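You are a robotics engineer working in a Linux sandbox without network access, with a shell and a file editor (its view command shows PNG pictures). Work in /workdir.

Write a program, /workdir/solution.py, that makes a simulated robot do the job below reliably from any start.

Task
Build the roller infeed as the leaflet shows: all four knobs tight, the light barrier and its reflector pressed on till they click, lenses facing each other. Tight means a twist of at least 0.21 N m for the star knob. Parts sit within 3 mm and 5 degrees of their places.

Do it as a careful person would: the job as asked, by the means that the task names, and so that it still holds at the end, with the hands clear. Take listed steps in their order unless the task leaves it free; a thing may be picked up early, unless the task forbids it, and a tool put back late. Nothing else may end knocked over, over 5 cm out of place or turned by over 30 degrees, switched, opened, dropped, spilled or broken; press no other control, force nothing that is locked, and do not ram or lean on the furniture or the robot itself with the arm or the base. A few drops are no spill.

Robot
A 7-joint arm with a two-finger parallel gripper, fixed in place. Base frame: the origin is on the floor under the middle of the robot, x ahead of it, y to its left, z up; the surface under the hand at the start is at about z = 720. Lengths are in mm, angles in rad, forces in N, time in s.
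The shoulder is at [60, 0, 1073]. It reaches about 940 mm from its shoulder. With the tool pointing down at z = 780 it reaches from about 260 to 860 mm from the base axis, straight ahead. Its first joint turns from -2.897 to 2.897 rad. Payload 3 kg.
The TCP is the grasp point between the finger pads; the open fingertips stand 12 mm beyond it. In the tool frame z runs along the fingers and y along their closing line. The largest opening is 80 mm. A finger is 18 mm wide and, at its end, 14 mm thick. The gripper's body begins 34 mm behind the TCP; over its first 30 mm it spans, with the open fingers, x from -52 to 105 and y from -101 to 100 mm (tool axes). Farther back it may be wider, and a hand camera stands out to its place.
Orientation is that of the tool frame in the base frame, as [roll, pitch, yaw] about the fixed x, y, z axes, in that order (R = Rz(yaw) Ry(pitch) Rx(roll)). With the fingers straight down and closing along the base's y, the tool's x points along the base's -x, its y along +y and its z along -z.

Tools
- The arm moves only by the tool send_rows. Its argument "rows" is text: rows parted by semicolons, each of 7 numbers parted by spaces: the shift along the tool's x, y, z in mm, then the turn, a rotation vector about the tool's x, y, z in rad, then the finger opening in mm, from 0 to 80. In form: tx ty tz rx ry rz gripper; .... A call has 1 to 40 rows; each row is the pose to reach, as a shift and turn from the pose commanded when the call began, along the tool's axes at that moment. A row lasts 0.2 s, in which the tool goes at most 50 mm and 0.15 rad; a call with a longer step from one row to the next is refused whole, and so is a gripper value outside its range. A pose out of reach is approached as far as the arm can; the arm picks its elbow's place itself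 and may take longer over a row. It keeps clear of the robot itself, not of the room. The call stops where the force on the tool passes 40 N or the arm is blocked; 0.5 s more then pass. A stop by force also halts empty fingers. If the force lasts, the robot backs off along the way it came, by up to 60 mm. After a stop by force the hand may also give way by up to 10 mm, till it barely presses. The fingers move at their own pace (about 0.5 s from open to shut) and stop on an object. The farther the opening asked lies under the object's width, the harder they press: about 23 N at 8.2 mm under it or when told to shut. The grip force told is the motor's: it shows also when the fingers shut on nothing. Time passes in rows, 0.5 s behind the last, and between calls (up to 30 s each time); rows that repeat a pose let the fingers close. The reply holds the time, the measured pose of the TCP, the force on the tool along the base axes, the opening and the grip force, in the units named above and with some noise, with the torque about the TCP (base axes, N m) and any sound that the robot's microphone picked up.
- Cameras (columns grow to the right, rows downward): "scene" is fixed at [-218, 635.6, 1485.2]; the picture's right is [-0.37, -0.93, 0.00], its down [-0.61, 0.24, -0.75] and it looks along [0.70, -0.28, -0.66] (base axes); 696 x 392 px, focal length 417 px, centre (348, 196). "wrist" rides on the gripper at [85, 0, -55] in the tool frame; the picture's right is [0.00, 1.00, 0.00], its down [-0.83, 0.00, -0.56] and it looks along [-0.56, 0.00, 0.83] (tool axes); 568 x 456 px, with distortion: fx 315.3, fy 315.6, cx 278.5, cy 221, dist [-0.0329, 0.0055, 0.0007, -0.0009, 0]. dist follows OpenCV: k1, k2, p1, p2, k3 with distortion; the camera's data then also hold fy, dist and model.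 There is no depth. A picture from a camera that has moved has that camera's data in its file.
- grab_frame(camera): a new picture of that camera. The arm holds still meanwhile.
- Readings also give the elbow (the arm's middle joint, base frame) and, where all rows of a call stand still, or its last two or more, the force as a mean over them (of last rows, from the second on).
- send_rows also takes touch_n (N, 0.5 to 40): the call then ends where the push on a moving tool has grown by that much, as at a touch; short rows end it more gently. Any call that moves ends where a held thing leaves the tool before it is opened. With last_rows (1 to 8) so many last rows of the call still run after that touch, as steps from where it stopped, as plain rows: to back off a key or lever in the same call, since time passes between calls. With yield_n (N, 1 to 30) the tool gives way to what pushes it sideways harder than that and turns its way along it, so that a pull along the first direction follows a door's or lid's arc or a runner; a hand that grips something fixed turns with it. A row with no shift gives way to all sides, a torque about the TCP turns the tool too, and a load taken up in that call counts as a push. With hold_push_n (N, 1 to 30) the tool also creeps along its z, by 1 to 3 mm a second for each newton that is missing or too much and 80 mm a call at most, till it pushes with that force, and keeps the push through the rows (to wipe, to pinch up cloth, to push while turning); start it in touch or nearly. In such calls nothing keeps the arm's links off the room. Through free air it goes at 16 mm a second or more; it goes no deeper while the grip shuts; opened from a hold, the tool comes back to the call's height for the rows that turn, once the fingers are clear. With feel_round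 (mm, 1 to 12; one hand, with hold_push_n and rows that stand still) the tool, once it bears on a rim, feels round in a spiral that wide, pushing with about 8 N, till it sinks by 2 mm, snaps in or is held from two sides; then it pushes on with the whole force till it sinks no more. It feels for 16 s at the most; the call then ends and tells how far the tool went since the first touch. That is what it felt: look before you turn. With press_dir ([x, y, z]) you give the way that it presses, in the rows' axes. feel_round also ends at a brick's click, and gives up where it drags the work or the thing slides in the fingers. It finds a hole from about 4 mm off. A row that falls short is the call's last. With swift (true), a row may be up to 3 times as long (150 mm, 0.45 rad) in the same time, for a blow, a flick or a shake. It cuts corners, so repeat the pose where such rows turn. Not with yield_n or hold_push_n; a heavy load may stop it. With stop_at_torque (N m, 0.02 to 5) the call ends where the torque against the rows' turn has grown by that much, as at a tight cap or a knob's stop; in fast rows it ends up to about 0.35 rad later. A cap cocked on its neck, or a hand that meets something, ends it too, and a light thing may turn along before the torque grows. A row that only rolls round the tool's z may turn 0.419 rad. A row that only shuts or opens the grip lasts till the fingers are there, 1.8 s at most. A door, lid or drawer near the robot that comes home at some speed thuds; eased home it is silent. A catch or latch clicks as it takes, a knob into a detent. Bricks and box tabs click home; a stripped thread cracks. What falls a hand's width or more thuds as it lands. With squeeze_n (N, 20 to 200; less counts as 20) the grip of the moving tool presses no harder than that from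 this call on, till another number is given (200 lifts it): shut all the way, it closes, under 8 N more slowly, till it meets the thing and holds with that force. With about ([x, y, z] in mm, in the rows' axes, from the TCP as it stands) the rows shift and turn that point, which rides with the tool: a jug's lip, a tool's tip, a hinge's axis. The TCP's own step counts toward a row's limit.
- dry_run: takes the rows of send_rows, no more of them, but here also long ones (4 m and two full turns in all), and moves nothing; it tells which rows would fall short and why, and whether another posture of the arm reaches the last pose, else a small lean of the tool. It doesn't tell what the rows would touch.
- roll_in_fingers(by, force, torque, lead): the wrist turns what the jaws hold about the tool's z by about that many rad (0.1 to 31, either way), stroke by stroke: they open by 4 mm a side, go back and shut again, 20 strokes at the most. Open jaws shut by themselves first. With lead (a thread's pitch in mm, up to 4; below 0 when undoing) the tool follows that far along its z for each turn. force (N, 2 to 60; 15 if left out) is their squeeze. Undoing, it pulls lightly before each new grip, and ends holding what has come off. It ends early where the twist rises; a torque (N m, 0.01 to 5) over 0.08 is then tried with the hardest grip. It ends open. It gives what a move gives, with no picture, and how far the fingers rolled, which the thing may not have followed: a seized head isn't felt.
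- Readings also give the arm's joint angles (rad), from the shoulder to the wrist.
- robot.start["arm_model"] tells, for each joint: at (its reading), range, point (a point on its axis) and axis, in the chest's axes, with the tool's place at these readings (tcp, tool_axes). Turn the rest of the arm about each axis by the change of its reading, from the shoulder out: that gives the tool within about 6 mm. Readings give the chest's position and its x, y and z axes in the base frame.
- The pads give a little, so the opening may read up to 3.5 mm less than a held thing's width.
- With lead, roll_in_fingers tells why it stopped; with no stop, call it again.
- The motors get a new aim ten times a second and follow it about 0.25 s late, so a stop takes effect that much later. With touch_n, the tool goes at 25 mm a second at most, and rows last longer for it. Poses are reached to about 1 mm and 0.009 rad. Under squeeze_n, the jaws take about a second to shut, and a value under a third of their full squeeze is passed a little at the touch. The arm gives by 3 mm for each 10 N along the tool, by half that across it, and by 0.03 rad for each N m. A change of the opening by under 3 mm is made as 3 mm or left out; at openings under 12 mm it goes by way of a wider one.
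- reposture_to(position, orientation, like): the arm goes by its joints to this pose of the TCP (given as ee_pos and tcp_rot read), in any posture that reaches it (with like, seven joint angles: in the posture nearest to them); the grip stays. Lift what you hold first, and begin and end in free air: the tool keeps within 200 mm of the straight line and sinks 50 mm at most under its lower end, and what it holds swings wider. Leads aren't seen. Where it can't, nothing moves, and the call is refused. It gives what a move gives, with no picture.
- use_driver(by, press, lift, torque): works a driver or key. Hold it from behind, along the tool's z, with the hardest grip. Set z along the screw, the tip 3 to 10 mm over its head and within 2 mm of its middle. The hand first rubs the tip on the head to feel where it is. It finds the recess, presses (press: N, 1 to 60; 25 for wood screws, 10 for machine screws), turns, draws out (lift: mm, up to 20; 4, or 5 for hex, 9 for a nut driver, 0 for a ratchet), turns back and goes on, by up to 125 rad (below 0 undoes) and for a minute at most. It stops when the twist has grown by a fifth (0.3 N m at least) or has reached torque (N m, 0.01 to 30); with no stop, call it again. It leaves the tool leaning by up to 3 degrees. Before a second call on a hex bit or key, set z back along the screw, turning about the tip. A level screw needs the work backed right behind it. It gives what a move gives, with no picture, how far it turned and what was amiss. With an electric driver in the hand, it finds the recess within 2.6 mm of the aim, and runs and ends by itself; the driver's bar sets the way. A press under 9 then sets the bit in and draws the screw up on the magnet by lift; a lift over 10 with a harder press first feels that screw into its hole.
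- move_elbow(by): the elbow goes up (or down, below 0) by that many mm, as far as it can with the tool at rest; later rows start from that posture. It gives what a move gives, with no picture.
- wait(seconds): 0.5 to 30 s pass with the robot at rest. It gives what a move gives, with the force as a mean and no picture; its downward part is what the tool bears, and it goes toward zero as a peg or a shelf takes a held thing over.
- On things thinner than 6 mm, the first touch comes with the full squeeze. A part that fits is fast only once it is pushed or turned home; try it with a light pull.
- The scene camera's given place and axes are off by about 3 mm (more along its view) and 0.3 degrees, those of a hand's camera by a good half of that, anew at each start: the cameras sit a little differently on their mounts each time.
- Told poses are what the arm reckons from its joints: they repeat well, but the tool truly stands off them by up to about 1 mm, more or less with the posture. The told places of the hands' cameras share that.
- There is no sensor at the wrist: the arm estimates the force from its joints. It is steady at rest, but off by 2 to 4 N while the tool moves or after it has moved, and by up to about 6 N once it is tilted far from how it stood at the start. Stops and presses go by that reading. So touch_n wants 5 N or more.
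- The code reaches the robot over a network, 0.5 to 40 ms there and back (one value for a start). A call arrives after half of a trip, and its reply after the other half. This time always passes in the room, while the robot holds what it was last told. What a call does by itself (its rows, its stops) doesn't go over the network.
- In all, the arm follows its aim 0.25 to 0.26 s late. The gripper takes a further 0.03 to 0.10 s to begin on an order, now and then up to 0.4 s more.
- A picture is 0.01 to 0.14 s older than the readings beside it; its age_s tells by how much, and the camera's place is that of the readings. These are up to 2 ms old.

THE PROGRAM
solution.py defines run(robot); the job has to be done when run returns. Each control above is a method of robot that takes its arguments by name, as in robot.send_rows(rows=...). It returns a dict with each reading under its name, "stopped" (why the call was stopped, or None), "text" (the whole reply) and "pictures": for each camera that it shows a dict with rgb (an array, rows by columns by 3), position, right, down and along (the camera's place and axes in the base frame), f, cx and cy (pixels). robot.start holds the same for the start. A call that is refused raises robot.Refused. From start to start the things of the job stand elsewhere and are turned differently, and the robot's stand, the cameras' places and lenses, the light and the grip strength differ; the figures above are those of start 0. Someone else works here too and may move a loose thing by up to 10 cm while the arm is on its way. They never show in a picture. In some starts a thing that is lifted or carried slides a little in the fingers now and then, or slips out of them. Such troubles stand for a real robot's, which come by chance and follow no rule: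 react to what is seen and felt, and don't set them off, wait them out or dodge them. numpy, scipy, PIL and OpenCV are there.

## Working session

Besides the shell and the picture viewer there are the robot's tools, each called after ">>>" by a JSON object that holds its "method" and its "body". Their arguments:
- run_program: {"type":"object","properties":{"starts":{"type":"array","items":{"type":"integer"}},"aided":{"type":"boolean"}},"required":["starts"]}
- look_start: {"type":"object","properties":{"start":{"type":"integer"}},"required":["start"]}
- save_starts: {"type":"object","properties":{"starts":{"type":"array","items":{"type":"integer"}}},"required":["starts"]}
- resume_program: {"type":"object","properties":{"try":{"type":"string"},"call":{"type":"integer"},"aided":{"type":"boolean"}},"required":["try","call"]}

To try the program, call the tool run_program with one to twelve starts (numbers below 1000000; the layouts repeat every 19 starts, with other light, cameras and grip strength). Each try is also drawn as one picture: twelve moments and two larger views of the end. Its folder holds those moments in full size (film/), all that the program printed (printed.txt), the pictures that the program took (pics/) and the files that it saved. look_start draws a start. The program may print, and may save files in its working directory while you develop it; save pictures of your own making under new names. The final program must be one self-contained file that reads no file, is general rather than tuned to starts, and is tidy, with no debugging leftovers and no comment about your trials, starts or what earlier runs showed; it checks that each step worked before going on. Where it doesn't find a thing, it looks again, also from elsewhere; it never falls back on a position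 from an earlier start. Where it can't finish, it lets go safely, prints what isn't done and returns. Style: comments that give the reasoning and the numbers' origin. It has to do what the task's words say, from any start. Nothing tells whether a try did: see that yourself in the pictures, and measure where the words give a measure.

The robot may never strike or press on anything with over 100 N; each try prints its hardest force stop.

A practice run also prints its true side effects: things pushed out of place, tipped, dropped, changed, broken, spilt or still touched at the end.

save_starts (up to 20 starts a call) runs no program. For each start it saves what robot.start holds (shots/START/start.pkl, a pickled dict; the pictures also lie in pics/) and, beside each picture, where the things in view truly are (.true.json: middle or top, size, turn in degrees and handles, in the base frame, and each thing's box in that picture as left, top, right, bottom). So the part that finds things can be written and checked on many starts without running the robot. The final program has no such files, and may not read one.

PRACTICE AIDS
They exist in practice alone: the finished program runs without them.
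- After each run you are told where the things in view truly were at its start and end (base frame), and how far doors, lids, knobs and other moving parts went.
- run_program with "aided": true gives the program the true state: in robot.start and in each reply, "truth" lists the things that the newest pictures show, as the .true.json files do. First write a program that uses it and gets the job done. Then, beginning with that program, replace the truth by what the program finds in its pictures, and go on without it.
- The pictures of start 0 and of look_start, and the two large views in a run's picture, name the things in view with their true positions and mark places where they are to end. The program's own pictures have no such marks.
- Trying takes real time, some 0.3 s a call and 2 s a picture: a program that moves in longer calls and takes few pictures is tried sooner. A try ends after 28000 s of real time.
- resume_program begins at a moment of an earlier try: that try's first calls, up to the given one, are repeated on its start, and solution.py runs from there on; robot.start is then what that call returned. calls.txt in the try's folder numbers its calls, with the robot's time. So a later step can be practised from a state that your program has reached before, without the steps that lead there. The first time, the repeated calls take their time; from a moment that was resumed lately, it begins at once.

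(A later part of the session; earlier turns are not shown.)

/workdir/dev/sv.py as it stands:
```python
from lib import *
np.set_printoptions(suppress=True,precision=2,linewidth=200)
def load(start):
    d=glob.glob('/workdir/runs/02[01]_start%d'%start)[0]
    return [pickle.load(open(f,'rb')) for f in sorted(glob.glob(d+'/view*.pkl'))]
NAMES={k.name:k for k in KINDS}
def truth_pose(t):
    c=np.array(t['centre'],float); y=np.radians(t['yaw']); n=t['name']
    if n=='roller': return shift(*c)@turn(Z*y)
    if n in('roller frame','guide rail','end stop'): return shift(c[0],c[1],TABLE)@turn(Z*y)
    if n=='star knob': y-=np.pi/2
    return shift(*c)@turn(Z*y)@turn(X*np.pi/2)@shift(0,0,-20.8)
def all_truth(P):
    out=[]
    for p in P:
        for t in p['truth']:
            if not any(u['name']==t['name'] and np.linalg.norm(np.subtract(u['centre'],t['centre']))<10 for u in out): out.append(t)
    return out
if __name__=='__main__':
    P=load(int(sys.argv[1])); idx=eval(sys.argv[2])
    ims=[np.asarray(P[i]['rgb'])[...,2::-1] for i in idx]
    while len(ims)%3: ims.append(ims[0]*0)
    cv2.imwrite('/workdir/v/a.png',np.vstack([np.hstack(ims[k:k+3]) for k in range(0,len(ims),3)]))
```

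>>> {"method": "run_program", "body": {"starts": [4,5,6,7,8,9,10,11], "aided": true}}

```text
start 4: the program ran to its end; ended at 1587 s after 789 calls; force stops 0; side effects: none; picture: runs/029_start4/film.png
truly, at the start (base frame, mm): roller frame middle [434.0, 405.0, 748.0], turned -39.0 degrees; roller middle [103.0, 471.0, 741.0], turned 42.0 degrees; roller middle [140.0, 505.0, 741.0], turned 42.0 degrees; roller middle [177.0, 539.0, 741.0], turned 42.0 degrees; roller middle [214.0, 572.0, 741.0], turned 42.0 degrees; roller middle [251.0, 606.0, 741.0], turned 42.0 degrees; roller middle [288.0, 640.0, 741.0], turned 42.0 degrees; guide rail middle [290.0, 323.0, 734.0], turned -53.0 degrees; guide rail middle [235.0, 248.0, 734.0], turned 134.0 degrees; end stop middle [418.0, 55.0, 753.0], turned -147.0 degrees; star knob middle [517.0, -38.0, 735.0], turned -70.0 degrees; star knob middle [604.0, 128.0, 735.0], turned -133.0 degrees; star knob middle [709.0, 201.0, 735.0], turned -136.0 degrees; star knob middle [617.0, 281.0, 735.0], turned 50.0 degrees; light barrier middle [553.0, 67.0, 730.0], turned -29.0 degrees; reflector middle [427.0, 186.0, 728.0], turned 124.0 degrees
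truly, at the end (base frame, mm): roller frame middle [433.0, 404.0, 748.0], turned -39.0 degrees; roller middle [513.0, 341.0, 757.0], turned -39.0 degrees; roller middle [476.0, 370.0, 757.0], turned -39.0 degrees; roller middle [439.0, 400.0, 757.0], turned -39.0 degrees; roller middle [366.0, 459.0, 757.0], turned -39.0 degrees; roller middle [330.0, 488.0, 757.0], turned -39.0 degrees; roller middle [403.0, 429.0, 757.0], turned -39.0 degrees; guide rail middle [450.0, 487.0, 780.0], turned -39.0 degrees; guide rail middle [357.0, 372.0, 780.0], turned 141.0 degrees; end stop middle [543.0, 316.0, 765.0], turned -38.0 degrees; star knob middle [408.0, 325.0, 791.0], turned -167.0 degrees; star knob middle [396.0, 533.0, 791.0], turned -153.0 degrees; star knob middle [299.0, 413.0, 791.0], turned -148.0 degrees; star knob middle [506.0, 444.0, 791.0], turned -129.0 degrees; light barrier middle [475.0, 269.0, 787.0], turned -39.0 degrees; reflector middle [575.0, 392.0, 787.0], turned -39.0 degrees
light barrier: the part slipped out of the fingers
The roller infeed is built.
calls 789 real 1099 sim 1587 {'grab': 93, 'send': 736, 'repo': 9}

start 5: the program ran to its end; ended at 1550 s after 758 calls; force stops 1, the hardest at 40 N; side effects: none; picture: runs/029_start5/film.png
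truly, at the start (base frame, mm): roller frame middle [451.0, 391.0, 748.0], turned -52.0 degrees; roller middle [71.0, 411.0, 735.0], turned 40.0 degrees; roller middle [153.0, 498.0, 741.0], turned 42.0 degrees; roller middle [190.0, 532.0, 741.0], turned 42.0 degrees; roller middle [227.0, 565.0, 741.0], turned 42.0 degrees; roller middle [264.0, 599.0, 741.0], turned 42.0 degrees; roller middle [350.0, 687.0, 738.0], turned -24.0 degrees; guide rail middle [304.0, 329.0, 734.0], turned -44.0 degrees; guide rail middle [254.0, 267.0, 734.0], turned 147.0 degrees; end stop middle [738.0, 260.0, 753.0], turned 27.0 degrees; star knob middle [472.0, 97.0, 735.0], turned 17.0 degrees; star knob middle [668.0, 65.0, 735.0], turned 27.0 degrees; star knob middle [418.0, 185.0, 735.0], turned 137.0 degrees; star knob middle [548.0, -16.0, 735.0], turned 44.0 degrees; light barrier middle [630.0, 247.0, 730.0], turned 77.0 degrees; reflector middle [586.0, 96.0, 728.0], turned -132.0 degrees
truly, at the end (base frame, mm): roller frame middle [451.0, 391.0, 748.0], turned -52.0 degrees; roller middle [514.0, 310.0, 757.0], turned -52.0 degrees; roller middle [485.0, 348.0, 757.0], turned -52.0 degrees; roller middle [426.0, 422.0, 757.0], turned -52.0 degrees; roller middle [398.0, 459.0, 757.0], turned -52.0 degrees; roller middle [369.0, 496.0, 757.0], turned -52.0 degrees; roller middle [456.0, 385.0, 757.0], turned -52.0 degrees; guide rail middle [485.0, 467.0, 780.0], turned -52.0 degrees; guide rail middle [369.0, 375.0, 780.0], turned 128.0 degrees; end stop middle [538.0, 280.0, 765.0], turned -51.0 degrees; star knob middle [530.0, 413.0, 791.0], turned -164.0 degrees; star knob middle [409.0, 319.0, 791.0], turned 125.0 degrees; star knob middle [443.0, 524.0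, 791.0], turned 173.0 degrees; star knob middle [323.0, 430.0, 791.0], turned 70.0 degrees; light barrier middle [462.0, 249.0, 787.0], turned -52.0 degrees; reflector middle [586.0, 347.0, 787.0], turned -52.0 degrees
guide rail: it isn't where it was
guide rail: the frame isn't where it was
star knob: stopped in row 24: the force on the tool passed its limit at 40 N (the readings are from after the stop); the commanded pose is now the measured one
star knob: it has turned in the fingers
The roller infeed is built.
calls 758 real 1099 sim 1550 {'grab': 90, 'send': 744, 'repo': 4}

start 6: the program ran to its end; ended at 1451 s after 692 calls; force stops 0; side effects: none; picture: runs/029_start6/film.png
truly, at the start (base frame, mm): roller frame middle [483.0, 378.0, 748.0], turned -45.0 degrees; roller middle [155.0, 449.0, 741.0], turned 42.0 degrees; roller middle [180.0, 339.0, 735.0], turned -132.0 degrees; roller middle [230.0, 516.0, 741.0], turned 42.0 degrees; roller middle [267.0, 549.0, 741.0], turned 42.0 degrees; roller middle [304.0, 583.0, 741.0], turned 42.0 degrees; roller middle [341.0, 616.0, 741.0], turned 42.0 degrees; guide rail middle [377.0, 296.0, 734.0], turned -44.0 degrees; guide rail middle [373.0, 214.0, 734.0], turned 134.0 degrees; end stop middle [844.0, 336.0, 753.0], turned 173.0 degrees; star knob middle [634.0, 54.0, 735.0], turned -108.0 degrees; star knob middle [552.0, 143.0, 735.0], turned 113.0 degrees; star knob middle [320.0, 177.0, 735.0], turned -62.0 degrees; star knob middle [660.0, -80.0, 735.0], turned 132.0 degrees; light barrier middle [618.0, 180.0, 730.0], turned 151.0 degrees; reflector middle [729.0, 103.0, 728.0], turned 148.0 degrees
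truly, at the end (base frame, mm): roller frame middle [483.0, 378.0, 748.0], turned -45.0 degrees; roller middle [555.0, 306.0, 757.0], turned -45.0 degrees; roller middle [521.0, 339.0, 757.0], turned 135.0 degrees; roller middle [488.0, 373.0, 757.0], turned -45.0 degrees; roller middle [421.0, 438.0, 757.0], turned -45.0 degrees; roller middle [387.0, 471.0, 757.0], turned -45.0 degrees; roller middle [455.0, 406.0, 757.0], turned -45.0 degrees; guide rail middle [508.0, 457.0, 780.0], turned -45.0 degrees; guide rail middle [404.0, 352.0, 780.0], turned 135.0 degrees; end stop middle [582.0, 277.0, 765.0], turned 135.0 degrees; star knob middle [350.0, 399.0, 791.0], turned -119.0 degrees; star knob middle [558.0, 410.0, 791.0], turned -169.0 degrees; star knob middle [458.0, 509.0, 791.0], turned -156.0 degrees; star knob middle [451.0, 300.0, 791.0], turned -63.0 degrees; light barrier middle [511.0, 238.0, 787.0], turned -45.0 degrees; reflector middle [622.0, 350.0, 787.0], turned -45.0 degrees
star knob: it has turned in the fingers
The roller infeed is built.
calls 692 real 1038 sim 1451 {'grab': 82, 'send': 697, 'repo': 5}

start 7: the program ran to its end; ended at 1455 s after 712 calls; force stops 0; side effects: none; picture: runs/029_start7/film.png
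truly, at the start (base frame, mm): roller frame middle [587.0, 396.0, 748.0], turned -49.0 degrees; roller middle [226.0, 401.0, 741.0], turned 48.0 degrees; roller middle [259.0, 438.0, 741.0], turned 48.0 degrees; roller middle [292.0, 475.0, 741.0], turned 48.0 degrees; roller middle [326.0, 512.0, 741.0], turned 48.0 degrees; roller middle [359.0, 549.0, 741.0], turned 48.0 degrees; roller middle [499.0, 700.0, 735.0], turned 154.0 degrees; guide rail middle [461.0, 302.0, 734.0], turned -51.0 degrees; guide rail middle [425.0, 225.0, 734.0], turned 132.0 degrees; end stop middle [662.0, 121.0, 753.0], turned 166.0 degrees; star knob middle [572.0, 195.0, 735.0], turned -61.0 degrees; star knob middle [761.0, 12.0, 735.0], turned -63.0 degrees; star knob middle [842.0, 88.0, 735.0], turned -146.0 degrees; star knob middle [838.0, 217.0, 735.0], turned -19.0 degrees; light barrier middle [770.0, 244.0, 730.0], turned -55.0 degrees; reflector middle [676.0, 28.0, 728.0], turned -30.0 degrees
truly, at the end (base frame, mm): roller frame middle [587.0, 395.0, 748.0], turned -49.0 degrees; roller middle [654.0, 318.0, 757.0], turned -49.0 degrees; roller middle [623.0, 354.0, 757.0], turned -49.0 degrees; roller middle [562.0, 425.0, 757.0], turned -50.0 degrees; roller middle [531.0, 460.0, 757.0], turned -49.0 degrees; roller middle [501.0, 497.0, 757.0], turned -49.0 degrees; roller middle [592.0, 389.0, 757.0], turned 131.0 degrees; guide rail middle [618.0, 474.0, 780.0], turned -49.0 degrees; guide rail middle [506.0, 376.0, 780.0], turned 131.0 degrees; end stop middle [679.0, 288.0, 765.0], turned 131.0 degrees; star knob middle [665.0, 422.0, 791.0], turned -176.0 degrees; star knob middle [573.0, 528.0, 791.0], turned -163.0 degrees; star knob middle [548.0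, 321.0, 791.0], turned -179.0 degrees; star knob middle [458.0, 430.0, 791.0], turned 92.0 degrees; light barrier middle [604.0, 255.0, 787.0], turned -49.0 degrees; reflector middle [724.0, 357.0, 787.0], turned -49.0 degrees
light barrier: the part slipped out of the fingers
The roller infeed is built.
calls 712 real 1028 sim 1455 {'grab': 83, 'send': 673, 'repo': 4}

start 8: the program ran to its end; ended at 1553 s after 741 calls; force stops 0; side effects: none; picture: runs/029_start8/film.png
truly, at the start (base frame, mm): roller frame middle [291.0, -472.0, 748.0], turned -141.0 degrees; roller middle [274.0, -122.0, 739.0], turned -59.0 degrees; roller middle [380.0, -109.0, 741.0], turned -51.0 degrees; roller middle [411.0, -148.0, 741.0], turned -51.0 degrees; roller middle [442.0, -187.0, 741.0], turned -51.0 degrees; roller middle [473.0, -227.0, 741.0], turned -51.0 degrees; roller middle [582.0, -310.0, 735.0], turned 160.0 degrees; guide rail middle [218.0, -324.0, 734.0], turned -139.0 degrees; guide rail middle [141.0, -294.0, 734.0], turned -145.0 degrees; end stop middle [-17.0, -612.0, 753.0], turned -156.0 degrees; star knob middle [42.0, -559.0, 735.0], turned -18.0 degrees; star knob middle [112.0, -441.0, 735.0], turned 138.0 degrees; star knob middle [-6.0, -466.0, 735.0], turned -46.0 degrees; star knob middle [47.0, -742.0, 735.0], turned -55.0 degrees; light barrier middle [-63.0, -512.0, 730.0], turned -39.0 degrees; reflector middle [120.0, -602.0, 728.0], turned 22.0 degrees
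truly, at the end (base frame, mm): roller frame middle [290.0, -471.0, 748.0], turned -141.0 degrees; roller middle [247.0, -504.0, 757.0], turned -141.0 degrees; roller middle [211.0, -536.0, 757.0], turned -141.0 degrees; roller middle [284.0, -475.0, 757.0], turned -141.0 degrees; roller middle [357.0, -416.0, 757.0], turned -141.0 degrees; roller middle [394.0, -387.0, 757.0], turned -141.0 degrees; roller middle [320.0, -446.0, 757.0], turned -141.0 degrees; guide rail middle [367.0, -504.0, 780.0], turned -141.0 degrees; guide rail middle [273.0, -389.0, 780.0], turned 39.0 degrees; end stop middle [180.0, -560.0, 765.0], turned -141.0 degrees; star knob middle [217.0, -430.0, 791.0], turned 118.0 degrees; star knob middle [314.0, -549.0, 791.0], turned 83.0 degrees; star knob middle [327.0, -341.0, 791.0], turned 100.0 degrees; star knob middle [424.0, -461.0, 791.0], turned 98.0 degrees; light barrier middle [149.0, -483.0, 787.0], turned -141.0 degrees; reflector middle [248.0, -606.0, 787.0], turned -141.0 degrees
The roller infeed is built.
calls 741 real 1149 sim 1553 {'grab': 86, 'send': 778, 'repo': 5}

start 9: the program ran to its end; ended at 1495 s after 737 calls; force stops 0; side effects: none; picture: runs/029_start9/film.png
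truly, at the start (base frame, mm): roller frame middle [304.0, -553.0, 748.0], turned -135.0 degrees; roller middle [304.0, -194.0, 741.0], turned -40.0 degrees; roller middle [342.0, -226.0, 741.0], turned -40.0 degrees; roller middle [381.0, -258.0, 741.0], turned -40.0 degrees; roller middle [419.0, -290.0, 741.0], turned -40.0 degrees; roller middle [458.0, -322.0, 741.0], turned -40.0 degrees; roller middle [496.0, -353.0, 741.0], turned -40.0 degrees; guide rail middle [183.0, -416.0, 734.0], turned -139.0 degrees; guide rail middle [140.0, -347.0, 734.0], turned 52.0 degrees; end stop middle [159.0, -837.0, 753.0], turned 41.0 degrees; star knob middle [-20.0, -691.0, 735.0], turned 57.0 degrees; star knob middle [-93.0, -682.0, 735.0], turned -161.0 degrees; star knob middle [86.0, -546.0, 735.0], turned 34.0 degrees; star knob middle [-169.0, -703.0, 735.0], turned 85.0 degrees; light barrier middle [52.0, -660.0, 730.0], turned -53.0 degrees; reflector middle [41.0, -745.0, 728.0], turned 106.0 degrees
truly, at the end (base frame, mm): roller frame middle [303.0, -553.0, 748.0], turned -135.0 degrees; roller middle [232.0, -625.0, 757.0], turned -135.0 degrees; roller middle [264.0, -591.0, 757.0], turned -135.0 degrees; roller middle [297.0, -558.0, 757.0], turned -135.0 degrees; roller middle [331.0, -525.0, 757.0], turned -135.0 degrees; roller middle [364.0, -492.0, 757.0], turned -135.0 degrees; roller middle [397.0, -458.0, 757.0], turned -135.0 degrees; guide rail middle [383.0, -578.0, 780.0], turned -135.0 degrees; guide rail middle [277.0, -473.0, 780.0], turned 45.0 degrees; end stop middle [203.0, -652.0, 765.0], turned 45.0 degrees; star knob middle [335.0, -628.0, 791.0], turned 86.0 degrees; star knob middle [326.0, -420.0, 791.0], turned 95.0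 degrees; star knob middle [435.0, -529.0, 791.0], turned 63.0 degrees; star knob middle [226.0, -522.0, 791.0], turned -101.0 degrees; light barrier middle [164.0, -581.0, 787.0], turned -135.0 degrees; reflector middle [276.0, -692.0, 787.0], turned -135.0 degrees
The roller infeed is built.
calls 737 real 1089 sim 1495 {'grab': 85, 'send': 750, 'repo': 8}

start 10: the program ran to its end; ended at 1432 s after 684 calls; force stops 0; side effects: none; picture: runs/029_start10/film.png
truly, at the start (base frame, mm): roller frame middle [522.0, 370.0, 748.0], turned 124.0 degrees; roller middle [184.0, 463.0, 741.0], turned 51.0 degrees; roller middle [215.0, 502.0, 741.0], turned 51.0 degrees; roller middle [246.0, 541.0, 741.0], turned 51.0 degrees; roller middle [277.0, 580.0, 741.0], turned 51.0 degrees; roller middle [309.0, 619.0, 741.0], turned 51.0 degrees; roller middle [340.0, 658.0, 741.0], turned 51.0 degrees; guide rail middle [344.0, 325.0, 734.0], turned 131.0 degrees; guide rail middle [312.0, 242.0, 734.0], turned -51.0 degrees; end stop middle [808.0, 169.0, 753.0], turned -67.0 degrees; star knob middle [451.0, 99.0, 735.0], turned 115.0 degrees; star knob middle [627.0, -14.0, 735.0], turned 136.0 degrees; star knob middle [740.0, 284.0, 735.0], turned -106.0 degrees; star knob middle [494.0, 159.0, 735.0], turned -89.0 degrees; light barrier middle [691.0, 112.0, 730.0], turned -131.0 degrees; reflector middle [570.0, 90.0, 728.0], turned 41.0 degrees
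truly, at the end (base frame, mm): roller frame middle [522.0, 370.0, 748.0], turned 124.0 degrees; roller middle [465.0, 453.0, 757.0], turned -56.0 degrees; roller middle [518.0, 376.0, 757.0], turned -56.0 degrees; roller middle [597.0, 259.0, 757.0], turned -56.0 degrees; roller middle [571.0, 298.0, 757.0], turned -56.0 degrees; roller middle [544.0, 337.0, 757.0], turned -56.0 degrees; roller middle [491.0, 415.0, 757.0], turned -56.0 degrees; guide rail middle [483.0, 296.0, 780.0], turned 124.0 degrees; guide rail middle [605.0, 379.0, 780.0], turned -56.0 degrees; end stop middle [442.0, 487.0, 765.0], turned -56.0 degrees; star knob middle [521.0, 236.0, 791.0], turned 30.0 degrees; star knob middle [441.0, 351.0, 791.0], turned -62.0 degrees; star knob middle [646.0, 322.0, 791.0], turned -148.0 degrees; star knob middle [567.0, 438.0, 791.0], turned -135.0 degrees; light barrier middle [521.0, 512.0, 787.0], turned 124.0 degrees; reflector middle [390.0, 423.0, 787.0], turned 124.0 degrees
The roller infeed is built.
calls 684 real 1024 sim 1432 {'grab': 78, 'send': 698, 'repo': 5}

start 11: the program ran to its end; ended at 1416 s after 689 calls; force stops 0; side effects: none; picture: runs/029_start11/film.png
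truly, at the start (base frame, mm): roller frame middle [552.0, 421.0, 748.0], turned -49.0 degrees; roller middle [184.0, 452.0, 741.0], turned 36.0 degrees; roller middle [224.0, 482.0, 741.0], turned 36.0 degrees; roller middle [264.0, 512.0, 741.0], turned 36.0 degrees; roller middle [305.0, 541.0, 741.0], turned 36.0 degrees; roller middle [345.0, 571.0, 741.0], turned 36.0 degrees; roller middle [473.0, 703.0, 735.0], turned -113.0 degrees; guide rail middle [425.0, 323.0, 734.0], turned -41.0 degrees; guide rail middle [377.0, 273.0, 734.0], turned 142.0 degrees; end stop middle [744.0, 21.0, 753.0], turned 152.0 degrees; star knob middle [472.0, 157.0, 735.0], turned 51.0 degrees; star knob middle [808.0, 188.0, 735.0], turned 47.0 degrees; star knob middle [560.0, 155.0, 735.0], turned 165.0 degrees; star knob middle [553.0, 37.0, 735.0], turned 167.0 degrees; light barrier middle [745.0, 313.0, 730.0], turned -4.0 degrees; reflector middle [613.0, 107.0, 728.0], turned 59.0 degrees
truly, at the end (base frame, mm): roller frame middle [552.0, 420.0, 748.0], turned -48.0 degrees; roller middle [620.0, 344.0, 757.0], turned -48.0 degrees; roller middle [589.0, 379.0, 757.0], turned -48.0 degrees; roller middle [557.0, 414.0, 757.0], turned -48.0 degrees; roller middle [494.0, 484.0, 757.0], turned -48.0 degrees; roller middle [463.0, 520.0, 757.0], turned -48.0 degrees; roller middle [525.0, 449.0, 757.0], turned -48.0 degrees; guide rail middle [582.0, 498.0, 780.0], turned -48.0 degrees; guide rail middle [470.0, 399.0, 780.0], turned 132.0 degrees; end stop middle [645.0, 313.0, 765.0], turned 132.0 degrees; star knob middle [516.0, 346.0, 791.0], turned 41.0 degrees; star knob middle [631.0, 448.0, 791.0], turned 79.0 degrees; star knob middle [535.0, 553.0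, 791.0], turned 162.0 degrees; star knob middle [422.0, 451.0, 791.0], turned 56.0 degrees; light barrier middle [571.0, 279.0, 787.0], turned -49.0 degrees; reflector middle [689.0, 384.0, 787.0], turned -48.0 degrees
star knob: the frame isn't where it was
star knob: the part slipped out of the fingers
The roller infeed is built.
calls 689 real 1009 sim 1416 {'grab': 77, 'send': 691, 'repo': 4}
```

```bash
cd /workdir; grep -n "RAISED\|passed its limit" runs/029_start{5,6,11}/log.txt | cut -c1-250; n=$(grep -n "passed its limit" runs/029_start5/log.txt | head -1 | cut -d: -f1); sed -n $((n-14)),$((n+30))p runs/029_start5/log.txt | cut -c1-280
```

```text
runs/029_start5/log.txt:336: 221  373  377 frame_in [v221] RAISED Setback("the frame isn't where it was") [Fit(0.17/41)]
runs/029_start5/log.txt:837: 588  862 1188   . send 24  [410.3, 318.5, 840.0] F [0.7, -0.3, 2.0] Tz 0.01 gap 30.8 q3 0.35  stops so far: 1, the hardest at 40 N stopped in row 24: the force on the tool passed its limit at 40 N (the readings are from a
runs/029_start5/log.txt:838: 588  862 1188 travel [[410.26 318.3  831.51   3.11   0.42  -0.  ] star knob@[699.8  98.8 740.7] [[ 0.    0.   39.    1.43 -2.8  -0.  ] [ 0.03  0.04 39.   -1.43  2.8   0.  ] 31 0.50]] RAISED Setback('stopped in row 24: the
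runs/029_start11/log.txt:579: 408  639  814 frame_in [v408] RAISED Setback("the frame isn't where it was") [Fit(0.41/66)]
 579  854 1170 plan [[star knob@[700.3  99.5 740.7]] seat12] -> [star knob@[700.3  99.5 740.7] Move(hold [ 0.    0.   39.    1.43 -2.8  -0.  ] w31 take 47 leave 47 goal [410.31 318.29 769.5   -0.     0.     0.35] lean 0 SEAT)]  
 580  855 1174   . send 11  [690.4, 86.1, 844.2] F [0.2, 0.0, 2.6] Tz 0.0 gap 47.2 q3 -0.25 
 580  855 1174 travel [[689.98  86.2  844.26   1.33  -2.8    0.03]] -> None  err [-0.19 -0.39  0.05  1.45 -1.76  3.04]
 581  855 1175   . send 3  [690.4, 86.2, 844.2] F [0.3, 0.0, 2.6] Tz 0.01 gap 80.0 q3 -0.25 
 582  856 1175 confirm [star knob@[699.8  98.8 740.7] [v582]] -> True [Fit(0.87/86) Fit(0.87/86)]x6 moved [-0.43 -0.74 -0.   -0.    0.    0.  ] truth off [-0.2 -1.2 -0.3] yaw 87.0 tilt 0
 582  856 1175 plan [[star knob@[699.8  98.8 740.7]] seat12] -> [star knob@[699.8  98.8 740.7] Move(hold [ 0.    0.   39.    1.43 -2.8  -0.  ] w31 take 47 leave 47 goal [410.31 318.29 769.5   -0.     0.     0.35] lean 0 SEAT)]  
 583  857 1176   . send 3  [700.0, 99.1, 794.0] F [-1.9, 1.1, 1.7] Tz -0.01 gap 47.2 q3 -0.22 
 583  857 1176 travel [[699.84  98.81 794.     1.35  -2.84   0.  ]] -> None  err [-0.33  0.06 -0.   -0.6  -2.02  1.41]
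 584  857 1176 confirm [star knob@[699.8  98.8 740.7] [v582 v584]] -> True [Fit(0.87/206) Fit(0.85/122)]x6 moved [-0.06 -0.01 -0.    0.    0.   -0.  ] truth off [-0.2 -1.2 -0.3] yaw 87.0 tilt 0
 585  858 1179   . send 9 {'touch_n': 8} [700.1, 98.6, 759.0] F [0.6, 1.3, 1.0] Tz -0.03 gap 47.2 q3 -0.20 
 586  859 1180   . send 3 {'squeeze_n': 200} [700.0, 98.6, 758.9] F [0.7, 1.3, 1.1] Tz -0.02 gap 31.2 q3 -0.20 
 587  860 1182   . send 6 {'touch_n': 12} [700.1, 98.8, 778.7] F [-1.2, -0.6, 0.1] Tz -0.08 gap 30.4 q3 -0.20 
 587  860 1182 lift [20 Move(hold [ 0.    0.   39.    1.43 -2.8  -0.  ] w31 take 47 leave 47 goal [410.31 318.29 769.5   -0.     0.     0.35] lean 0 SEAT)] -> True  
 587  860 1182 free_turn [star knob@[699.8  98.8 740.7] seat12] -> [3.41 3.25 3.09 2.94]  25
 588  862 1188   . send 24  [410.3, 318.5, 840.0] F [0.7, -0.3, 2.0] Tz 0.01 gap 30.8 q3 0.35  stops so far: 1, the hardest at 40 N stopped in row 24: the force on the tool passed its limit at 40 N (the readings are from after the stop); the commanded pose is now 
 588  862 1188 travel [[410.26 318.3  831.51   3.11   0.42  -0.  ] star knob@[699.8  98.8 740.7] [[ 0.    0.   39.    1.43 -2.8  -0.  ] [ 0.03  0.04 39.   -1.43  2.8   0.  ] 31 0.50]] RAISED Setback('stopped in row 24: the force on the tool passed its limit at 40 N (the readings 
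 588  862 1188 plan [[star knob@[410.4 318.5 821.7]] seat12 0] -> [star knob@[410.4 318.5 821.7] Move(hold [ 0.03  0.04 39.   -1.43  2.8   0.  ] w31 take None leave 47 goal [410.31 318.29 769.5   -0.     0.     2.87] lean 0 SEAT)]  
 588  862 1188 free_turn [star knob@[410.4 318.5 821.7] seat12] -> [3.41 3.25 3.09 2.94]  25
 589  864 1189   . send 4  [410.3, 317.7, 830.8] F [0.2, -0.9, 1.9] Tz 0.06 gap 30.8 q3 0.34  stops so far: 1, the hardest at 40 N
 589  864 1189 travel [[410.26 318.3  831.51   3.11   0.42  -0.  ] star knob@[410.4 318.5 821.7] [[ 0.    0.   39.    1.43 -2.8  -0.  ] [ 0.03  0.04 39.   -1.43  2.8   0.  ] 31 0.50]] -> None  err [-0.12  0.5   0.5  -1.11  1.08 -1.06]
 590  864 1189 see_hold [v590] -> None [Fit(0.15/127) Fit(0.76/114)]x4 slid [-1.52 -0.18 10.19 -0.    0.29  0.  ] truth off [1.9 0.8 0.1] yaw -127.0 tilt 17
 590  864 1189 frame_in [v590] -> [451.21 391.01 719.55  -0.     0.    -0.9 ] [Fit(1.00/158) Fit(1.00/158)]x1 d [-0.44  0.09  0.08 -0.37  0.21  3.13]
 590  865 1189 plan [[star knob@[413.9 318.8 803.1]] seat12 0] -> [star knob@[413.9 318.8 803.1] Move(hold [-2.7  -3.4  48.32 -1.31  2.56  0.19] w31 take None leave 37 goal [430.   220.   720.     0.     0.     1.94] lean 17 stop)]  
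 591  866 1192   . send 10  [434.2, 218.0, 788.6] F [-1.7, 0.5, 1.6] Tz -0.08 gap 30.4 q3 0.32  stops so far: 1, the hardest at 40 N
 591  866 1192 travel [[434.15 218.72 788.32  -3.05   0.39   0.45] star knob@[413.9 318.8 803.1] [[ 0.    0.   39.    1.43 -2.8  -0.  ] [-2.7  -3.4  48.32 -1.31  2.56  0.19] 31 0.50]] -> None  err [ 0.14  0.5  -0.33 -4.5   4.5  -3.09]
 592  867 1192 see_hold [v592] -> None [Fit(0.77/128) Fit(0.72/132)]x2 slid [-0.19 -0.27 -0.23 -0.   -0.    0.  ] truth off [2.  0.3 0.2] yaw -158.0 tilt 1
 593  867 1194   . send 3  [434.7, 218.0, 776.4] F [-2.1, 0.0, 1.8] Tz 0.02 gap 30.4 q3 0.32  stops so far: 1, the hardest at 40 N
 594  868 1194 see_hold [v594] -> None [Fit(0.80/129) Fit(0.73/132)]x2 slid [-0.01  0.13 -0.04 -0.   -0.    0.  ] truth off [1.6 0.5 0.1] yaw -159.0 tilt 1
 595  868 1195   . send 2  [434.6, 217.9, 776.5] F [-2.1, 0.1, 1.8] Tz 0.02 gap 30.4 q3 0.32  stops so far: 1, the hardest at 40 N
 596  869 1197   . send 8 {'touch_n': 6} [435.0, 218.1, 768.5] F [-0.3, 0.3, 2.1] Tz -0.07 gap 30.8 q3 0.31  stops so far: 1, the hardest at 40 N stopped in row 6: the force on the tool changed by as much as was asked; the commanded pose now lies on the row's line, as far along
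 596  869 1197 lower [[430.   220.   720.     0.     0.     1.94] 1.50] -> None  off [-0.77 -0.82  0.48 -0.01  0.   -0.  ]
 597  870 1198   . send 3  [434.6, 216.8, 768.6] F [-2.0, -4.5, 3.8] Tz -0.07 gap 35.9 q3 0.31  stops so far: 1, the hardest at 40 N
 598  871 1200   . send 6  [444.2, 215.4, 802.0] F [-0.7, 1.3, 0.8] Tz 0.04 gap 36.7 q3 0.33  stops so far: 1, the hardest at 40 N
 599  872 1200 confirm [star knob@[431.2 219.6 740.7] [v599]] -> True [Fit(0.81/123) Fit(0.83/123)]x6 moved [-0.83 -0.99 -0.    0.    0.   -0.01] truth off [ 2.2  0.6 -0.3] yaw -159.0 tilt 0
 599  872 1200 plan [[] seat12] -> None  
 599  872 1200 plan [[star knob@[431.2 219.6 740.7]] seat12] -> [star knob@[431.2 219.6 740.7] Move(hold [ 0.    0.   39.    1.43  2.8   0.  ] w31 take 47 leave 47 goal [410.31 318.29 769.5   -0.     0.     1.61] lean 0 SEAT)]  
 599  872 1200 plan [[star knob@[431.2 219.6 740.7]] seat12] -> [star knob@[431.2 219.6 740.7] Move(hold [ 0.    0.   39.    1.43  2.8   0.  ] w31 take 47 leave 47 goal [410.31 318.29 769.5   -0.     0.     1.61] lean 0 SEAT)]  
 600  873 1204   . send 18  [422.6, 205.7, 844.4] F [-1.5, 1.3, 2.8] Tz -0.03 gap 36.7 q3 0.03  stops so far: 1, the hardest at 40 N
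 600  873 1204 travel [[422.4  205.22 844.26   1.48  -2.72   0.03]] -> None  err [-0.5   0.09 -0.16 -3.35  0.24 -4.5 ]
 601  873 1206   . send 3  [422.6, 205.7, 844.4] F [-1.6, 1.2, 2.9] Tz -0.03 gap 80.0 q3 0.03  stops so far: 1, the hardest at 40 N
 602  874 1206 confirm [star knob@[430.4 219.6 740.7] [v602]] -> True [Fit(0.90/91) Fit(0.89/90)]x6 moved [ 0.3   0.72 -0.    0.    0.   -0.  ] truth off [ 1.4  0.6 -0.3] yaw -159.0 tilt 0
 602  874 1206 plan [[star knob@[430.4 219.6 740.7]] seat12] -> [star knob@[430.4 219.6 740.7] Move(hold [ 0.    0.   39.    1.43  2.8   0.  ] w31 take 47 leave 47 goal [410.31 318.29 769.5   -0.     0.     1.61] lean 0 SEAT)]  
 603  874 1207   . send 3  [430.3, 220.5, 793.4] F [-0.5, 0.3, 3.4] Tz -0.14 gap 47.2 q3 0.04  stops so far: 1, the hardest at 40 N
 603  874 1207 travel [[430.44 219.61 794.     1.5   -2.76   0.  ]] -> None  err [-0.5  0.5  0.5 -4.5  4.5 -4.5]
 604  875 1207 confirm [star knob@[430.4 219.6 740.7] [v602 v604]] -> True [Fit(0.87/218) Fit(0.80/129)]x6 moved [ 0.06  0.06 -0.    0.    0.    0.01] truth off [ 1.4  0.6 -0.3] yaw -159.0 tilt 0
```

View /workdir/runs/029_start5/film.png

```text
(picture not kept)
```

```bash
cd /workdir && sed -n 312,372p runs/029_start5/log.txt | grep -v "plan \[" | cut -c1-250 | head -42; sed -n 570,590p runs/029_start11/log.txt | cut -c1-250; cd dev; cat rv.py | head -40; python rv.py 029_start5 "[221]" 1.3 && cp ../v/a.png ../v/b.png && python rv.py 029_start11 "[408]" 1.3 && python -c "
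import cv2,numpy as np
cv2.imwrite('/workdir/v/a.png',np.hstack([cv2.imread('/workdir/v/b.png'),cv2.imread('/workdir/v/a.png')]))"
```

```text
 207  362  363   . send 5  [314.9, 308.9, 836.9] F [0.0, 1.1, 1.3] Tz 0.16 gap 80.0 q3 0.07 
 207  362  363 travel [[314.58 309.3  837.51   2.97  -0.96   0.07]] -> None  err [ 0.46  0.13  0.5  -1.46  0.24 -2.86]
 208  363  363 confirm [guide rail@[300.6 319.3 733.9] [v208]] -> True [Fit(0.77/412) Fit(0.82/412)]x6 moved [ 0.36 -0.33 -0.    0.    0.    0.  ] truth off [-0.4  0.3 -0.1] yaw 144.0 tilt 0
 209  364  364   . send 3  [309.4, 330.1, 778.7] F [-0.9, 0.9, 1.1] Tz 0.03 gap 19.9 q3 0.08 
 209  364  364 travel [[308.76 330.65 779.     2.99  -0.97   0.  ]] -> None  err [ 0.5   0.07  0.3   1.62  2.97 -0.1 ]
 210  365  364 confirm [guide rail@[300.6 319.2 733.9] [v208 v210]] -> True [Fit(0.90/748) Fit(0.94/337)]x6 moved [-0.09  0.   -0.    0.    0.    0.  ] truth off [-0.4  0.2 -0.1] yaw 144.0 tilt 0
 211  365  368   . send 9 {'touch_n': 8} [309.3, 330.7, 744.0] F [-1.5, 0.3, 1.3] Tz 0.02 gap 19.9 q3 0.04 
 212  366  369   . send 3 {'squeeze_n': 200} [309.3, 330.7, 744.0] F [-1.0, 0.1, 1.8] Tz -0.03 gap 3.9 q3 0.04 
 213  367  370   . send 5 {'touch_n': 12} [309.2, 330.1, 763.7] F [0.4, 0.2, 0.1] Tz 0.03 gap 3.9 q3 0.06 
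 213  367  370 lift [20 Move(hold [  0.   -14.    24.     0.     3.14   0.  ] w4 take 20 leave 20 goal [369.12 375.58 765.47  -0.     0.     2.24] lean 0 SEAT)] -> True  
 214  368  373   . send 8  [380.7, 383.8, 816.7] F [-0.8, 0.2, -0.7] Tz 0.08 gap 3.9 q3 0.08 
 214  368  373 travel [[380.32 383.99 816.47   2.82  -1.37   0.01] guide rail@[300.6 319.2 733.9] [[  0.   -14.    24.     0.     3.14   0.  ] [ -0.31 -14.    24.01  -0.    -3.14  -0.  ] 4 0.50]] -> None  err [ 0.39 -0.18 -0.22 -0.34  0.63 -2.85]
 215  369  373 see_hold [v215] -> None [Fit(0.91/257) Fit(0.92/259)]x2 slid [-0.38 -0.84 -0.15  0.    0.   -0.  ] truth off [-0.   0.2 -0.2] yaw 128.0 tilt 0
 215  369  373 frame_in [v215] -> [451.35 390.56 719.44   0.     0.    -0.91] [Fit(0.20/15) Fit(0.20/15)]x1 d [ 0.   -0.07 -0.03 -0.02  0.99 -5.78]
 216  369  374   . send 3  [379.7, 383.5, 804.5] F [-1.3, 0.4, 0.2] Tz 0.04 gap 3.9 q3 0.08 
 217  370  374 see_hold [v217] -> None [Fit(0.92/260) Fit(0.92/260)]x2 slid [-0.04  0.44 -0.18 -0.   -0.    0.  ] truth off [ 0.6  0.7 -0.3] yaw 128.0 tilt 0
 217  370  374 frame_in [v217] -> [452.55 391.13 719.29  -0.    -0.    -0.91] [Fit(1.00/48) Fit(1.00/48)]x1 d [ 0.3   1.23 -0.17 -0.28 -0.4  -6.16]
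 218  371  375   . send 2  [381.8, 384.7, 803.8] F [0.1, 0.2, 0.6] Tz 0.04 gap 3.9 q3 0.08 
 219  371  375 see_hold [v219] -> None [Fit(0.90/260) Fit(0.91/258)]x2 slid [ 0.03  0.09  0.12  0.    0.   -0.  ] truth off [ 0.6 -0.2 -0.1] yaw 128.0 tilt 0
 219  371  375 frame_in [v219] -> [451.64 390.44 719.35  -0.    -0.    -0.91] [Fit(0.23/39) Fit(0.23/39)]x1 d [ 0.28  0.08 -0.12 -0.12 -0.28 -0.73]
 220  372  377   . send 2  [380.9, 383.5, 804.1] F [-0.9, 0.4, -0.6] Tz 0.13 gap 3.9 q3 0.08 
 221  373  377 see_hold [v221] -> None [Fit(0.92/260) Fit(0.92/261)]x2 slid [-0.07 -0.08 -0.12 -0.   -0.    0.  ] truth off [-0.3  0.7  0.4] yaw 128.0 tilt 0
 221  373  377 frame_in [v221] RAISED Setback("the frame isn't where it was") [Fit(0.17/41)]
 222  373  378   . send 3  [380.9, 383.7, 816.2] F [-1.2, 0.9, -0.2] Tz 0.17 gap 3.9 q3 0.05 
 222  373  378 travel [[380.3  383.39 816.15   2.82  -1.37   0.  ] guide rail@[369.7 375.7 794.4] [[  0.   -14.    24.     0.     3.14   0.  ] [ -0.77 -13.61  23.68   0.    -3.14  -0.  ] 4 0.50]] -> None  err [ 0.13 -0.5  -0.05  1.18  2.67  4.5 ]
 223  374  378 see_hold [v223] -> None [Fit(0.93/260) Fit(0.93/257)]x2 slid [ 0.17 -0.16  0.35  0.    0.    0.  ] truth off [-0.  -0.1  0.1] yaw 128.0 tilt 0
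 223  374  378 frame_in [v223] -> [452.09 390.93 719.6   -0.    -0.    -0.9 ] [Fit(0.25/4) Fit(0.25/4)]x1 d [ 0.17  0.74  0.14  0.07 -0.39  0.97]
 224  375  380   . send 3  [380.8, 383.7, 804.6] F [-1.9, -0.4, 0.0] Tz 0.08 gap 3.9 q3 0.05 
 225  375  380 see_hold [v225] -> None [Fit(0.92/260) Fit(0.92/259)]x2 slid [-0.02  0.26 -0.06  0.   -0.   -0.  ] truth off [-0.3  0.7 -0.5] yaw 128.0 tilt 0
 225  375  380 frame_in [v225] -> [452.01 390.96 719.64  -0.    -0.    -0.9 ] [Fit(0.25/4) Fit(0.25/4)]x1 d [ 0.1   0.7   0.17  0.11 -0.33  0.91]
 226  376  381   . send 2  [380.8, 383.7, 804.7] F [-2.0, -0.5, 0.0] Tz 0.07 gap 3.9 q3 0.05 
 227  377  384   . send 12 {'touch_n': 6} [381.1, 383.9, 789.8] F [-1.6, 1.3, 0.1] Tz 0.13 gap 3.9 q3 0.05  stopped in row 11: the force on the tool changed by as much as was asked; the commanded pose now lies on the row's line, as far along as the t
 227  377  384 lower [[369.73 375.86 765.62  -0.     0.     2.24] 0] -> None  off [-0.2  -0.26  0.16 -0.    0.    0.  ]
 228  378  385   . send 3  [381.1, 383.9, 789.8] F [-1.6, 1.8, -0.3] Tz 0.16 gap 19.9 q3 0.05 
 229  378  387   . send 6  [381.1, 383.7, 824.5] F [-0.2, -0.1, 0.1] Tz 0.09 gap 19.9 q3 0.07 
 230  379  387 confirm [guide rail@[369.7 376.2 779.6] [v230]] -> True [Fit(0.89/335) Fit(0.89/334)]x5 moved [ 0.26 -0.21  0.    0.    0.    0.  ] truth off [-0.3  0.2 -0.4] yaw 128.0 tilt 0
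 230  379  387 === FILL seat9 star knob
 231  380  391   . send 13  [405.2, 172.6, 838.4] F [0.7, 1.5, 0.3] Tz 0.06 gap 19.9 q3 -0.24 
 231  380  391 travel [[406.1  172.88 837.66   1.24  -2.84   0.03]] -> None  err [ 0.5   0.47 -0.5   3.4   0.24  4.02]
 232  381  393   . send 3  [405.1, 172.7, 838.4] F [0.6, 1.5, 0.3] Tz 0.07 gap 80.0 q3 -0.24 
 233  382  393 confirm [star knob@[417.4 185.6 734.1] [v233]] -> True [Fit(0.83/101) Fit(0.79/102)]x6 moved [ 0.36 -0.    0.07  0.   -0.01  0.  ] truth off [-0.6  0.6 -0.9] yaw 137.0 tilt 90
 234  383  395   . send 3  [416.6, 185.3, 771.3] F [-1.5, 0.0, 0.2] Tz 0.11 gap 57.7 q3 -0.13 
 403  633  803 confirm [star knob@[550.3  69.5 740.7] [v401 v403]] -> True [Fit(0.83/219) Fit(0.83/127)]x6 moved [-0.05 -0.05 -0.   -0.    0.    0.  ] truth off [ 1.3  0.5 -0.3] yaw 136.0 tilt 0
 404  633  806   . send 9 {'touch_n': 8} [550.4, 69.7, 758.6] F [1.5, 1.9, 1.5] Tz 0.1 gap 47.0 q3 0.13 
 405  634  808   . send 3 {'squeeze_n': 200} [550.3, 69.7, 758.5] F [1.5, 1.7, 1.3] Tz 0.11 gap 31.2 q3 0.13 
 406  635  809   . send 5 {'touch_n': 12} [550.2, 69.7, 779.0] F [0.4, 1.4, -0.4] Tz -0.05 gap 31.2 q3 0.15 
 406  635  809 lift [20 Move(hold [ 0.    0.   39.    0.49 -3.1  -0.  ] w31 take 47 leave 47 goal [421.19 452.76 770.01   0.    -0.     1.66] lean 0 SEAT)] -> True  
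 406  635  809 free_turn [star knob@[550.3  69.5 740.7] seat11] -> [3.57 3.41 3.25 3.10]  25
 407  638  814   . send 24  [420.9, 452.5, 831.9] F [0.5, 0.6, 1.5] Tz -0.13 gap 31.2 q3 0.73 
 407  638  814 travel [[420.97 452.62 831.61  -3.07  -0.66  -0.  ] star knob@[550.3  69.5 740.7] [[ 0.    0.   39.    0.49 -3.1  -0.  ] [ 0.2   0.07 38.6   0.49 -3.1   0.  ] 31 0.50]] -> None  err [-0.11  0.08 -0.29  0.52  0.95  1.76]
 408  639  814 see_hold [v408] -> None [Fit(0.55/136) Fit(0.71/136)]x2 slid [ 1.68 -0.6  -0.53  0.   -0.   -0.  ] truth off [0.3 1.9 0.5] yaw -83.0 tilt 0
 408  639  814 frame_in [v408] RAISED Setback("the frame isn't where it was") [Fit(0.41/66)]
 408  639  814 plan [[star knob@[422.3 453.9 814.5]] seat11 0] -> [star knob@[422.3 453.9 814.5] Move(hold [ 1.62  1.15 38.06  0.49 -3.1  -0.  ] w31 take None leave 47 goal [421.19 452.76 770.01  -0.    -0.     2.92] lean 0 SEAT)]  
 408  639  814 free_turn [star knob@[422.3 453.9 814.5] seat11] -> [3.57 3.41 3.25 3.10]  25
 409  640  816   . send 3  [419.9, 451.4, 831.5] F [-0.6, 1.0, 1.3] Tz 0.08 gap 31.2 q3 0.73 
 409  640  816 travel [[419.69 451.38 831.07   3.07   0.66   0.01] star knob@[422.3 453.9 814.5] [[ 0.    0.   39.    0.49 -3.1  -0.  ] [ 1.62  1.15 38.06  0.49 -3.1  -0.  ] 31 0.50]] -> None  err [ 0.2   0.07 -0.43  4.5  -3.66  1.79]
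 410  641  816 see_hold [v410] -> None [Fit(0.72/138) Fit(0.73/136)]x2 slid [-0.06  0.01 -0.11 -0.    0.   -0.  ] truth off [0.3 1.8 0.2] yaw -83.0 tilt 0
 410  641  816 frame_in [v410] -> [551.7  421.93 719.98   0.     0.    -0.85] [Fit(0.76/66) Fit(0.76/66)]x1 d [-0.16  0.62 -0.05 -0.03  0.16  0.83]
 411  641  817   . send 3  [419.9, 452.3, 819.3] F [1.3, 1.5, 2.4] Tz 0.07 gap 31.2 q3 0.71 
 412  642  817 see_hold [v412] -> None [Fit(0.68/127) Fit(0.28/109)]x12 slid [0.19 0.09 0.23 0.   0.   0.  ] truth off [ 0.5  1.7 -0.2] yaw -83.0 tilt 0
 412  642  817 frame_in [v412] -> [551.91 421.93 720.01   0.     0.    -0.85] [Fit(0.91/67) Fit(0.91/67)]x1 d [-0.02  0.79 -0.03 -0.18  0.23  0.1 ]
 413  643  819   . send 2  [419.9, 452.3, 819.3] F [1.5, 1.4, 2.3] Tz 0.08 gap 31.2 q3 0.71 
 414  644  821   . send 10 {'touch_n': 6} [420.1, 451.6, 814.2] F [1.0, 1.5, 3.4] Tz 0.04 gap 31.2 q3 0.70  stopped in row 5: the force on the tool changed by as much as was asked; the commanded pose now lies on the row's line, as far along as the to
from sv import *
import time
def views_of(run):
    d=glob.glob('/workdir/runs/%s*'%run)[0]; out={}
    with open(d+'/views.pkl','rb') as f:
        while True:
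            try: p=pickle.load(f)
            except EOFError: break
            p['dir']=d; out[p['n']]=p
    for p,f in zip(list(out.values())[::-1],sorted(glob.glob(d+'/pics/*_wrist.png'),key=lambda f:-int(os.path.basename(f).split('_')[0]))): p['file']=f
    return out
def view_of(p):
    if 'rgb' not in p: p['rgb']=cv2.imread(p['file'])[...,::-1]
    c=Camera(); c.mount,c.tint=p['mount'],p['tint']; v=View(p,c,p['tool'],[(fingers(round(p['gap']),2),p['tool'])]); v.n=p['n']; return v
def things_of(p):
    L=[(NAMES[n].shape,T) for n,T in p['loose']]
    if p['held']: L[p['held'][0]]=(L[p['held'][0]][0],p['tool']@inverse(p['held'][1]))
    return [(FRAME,p['frame'])]+[(s.kind.shape,p['frame']@s.pose) for s in SEATS[:p['mounted']]]+L
if __name__=='__main__':
    A=views_of(sys.argv[1]); ims=[]; sc=float(sys.argv[3]) if len(sys.argv)>3 else 1.5
    for n in eval(sys.argv[2]):
        n=min(k for k in A if k>=n); v=view_of(A[n]); th=things_of(A[n]); im=draw(v,th if len(sys.argv)<5 else [],sc,th); cv2.putText(im,str(n),(5,20),0,0.7,(0,0,255),2); ims.append(im)
    mont(ims,min(len(ims),int(2000/(568*sc))),'/workdir/v/a.png')
```

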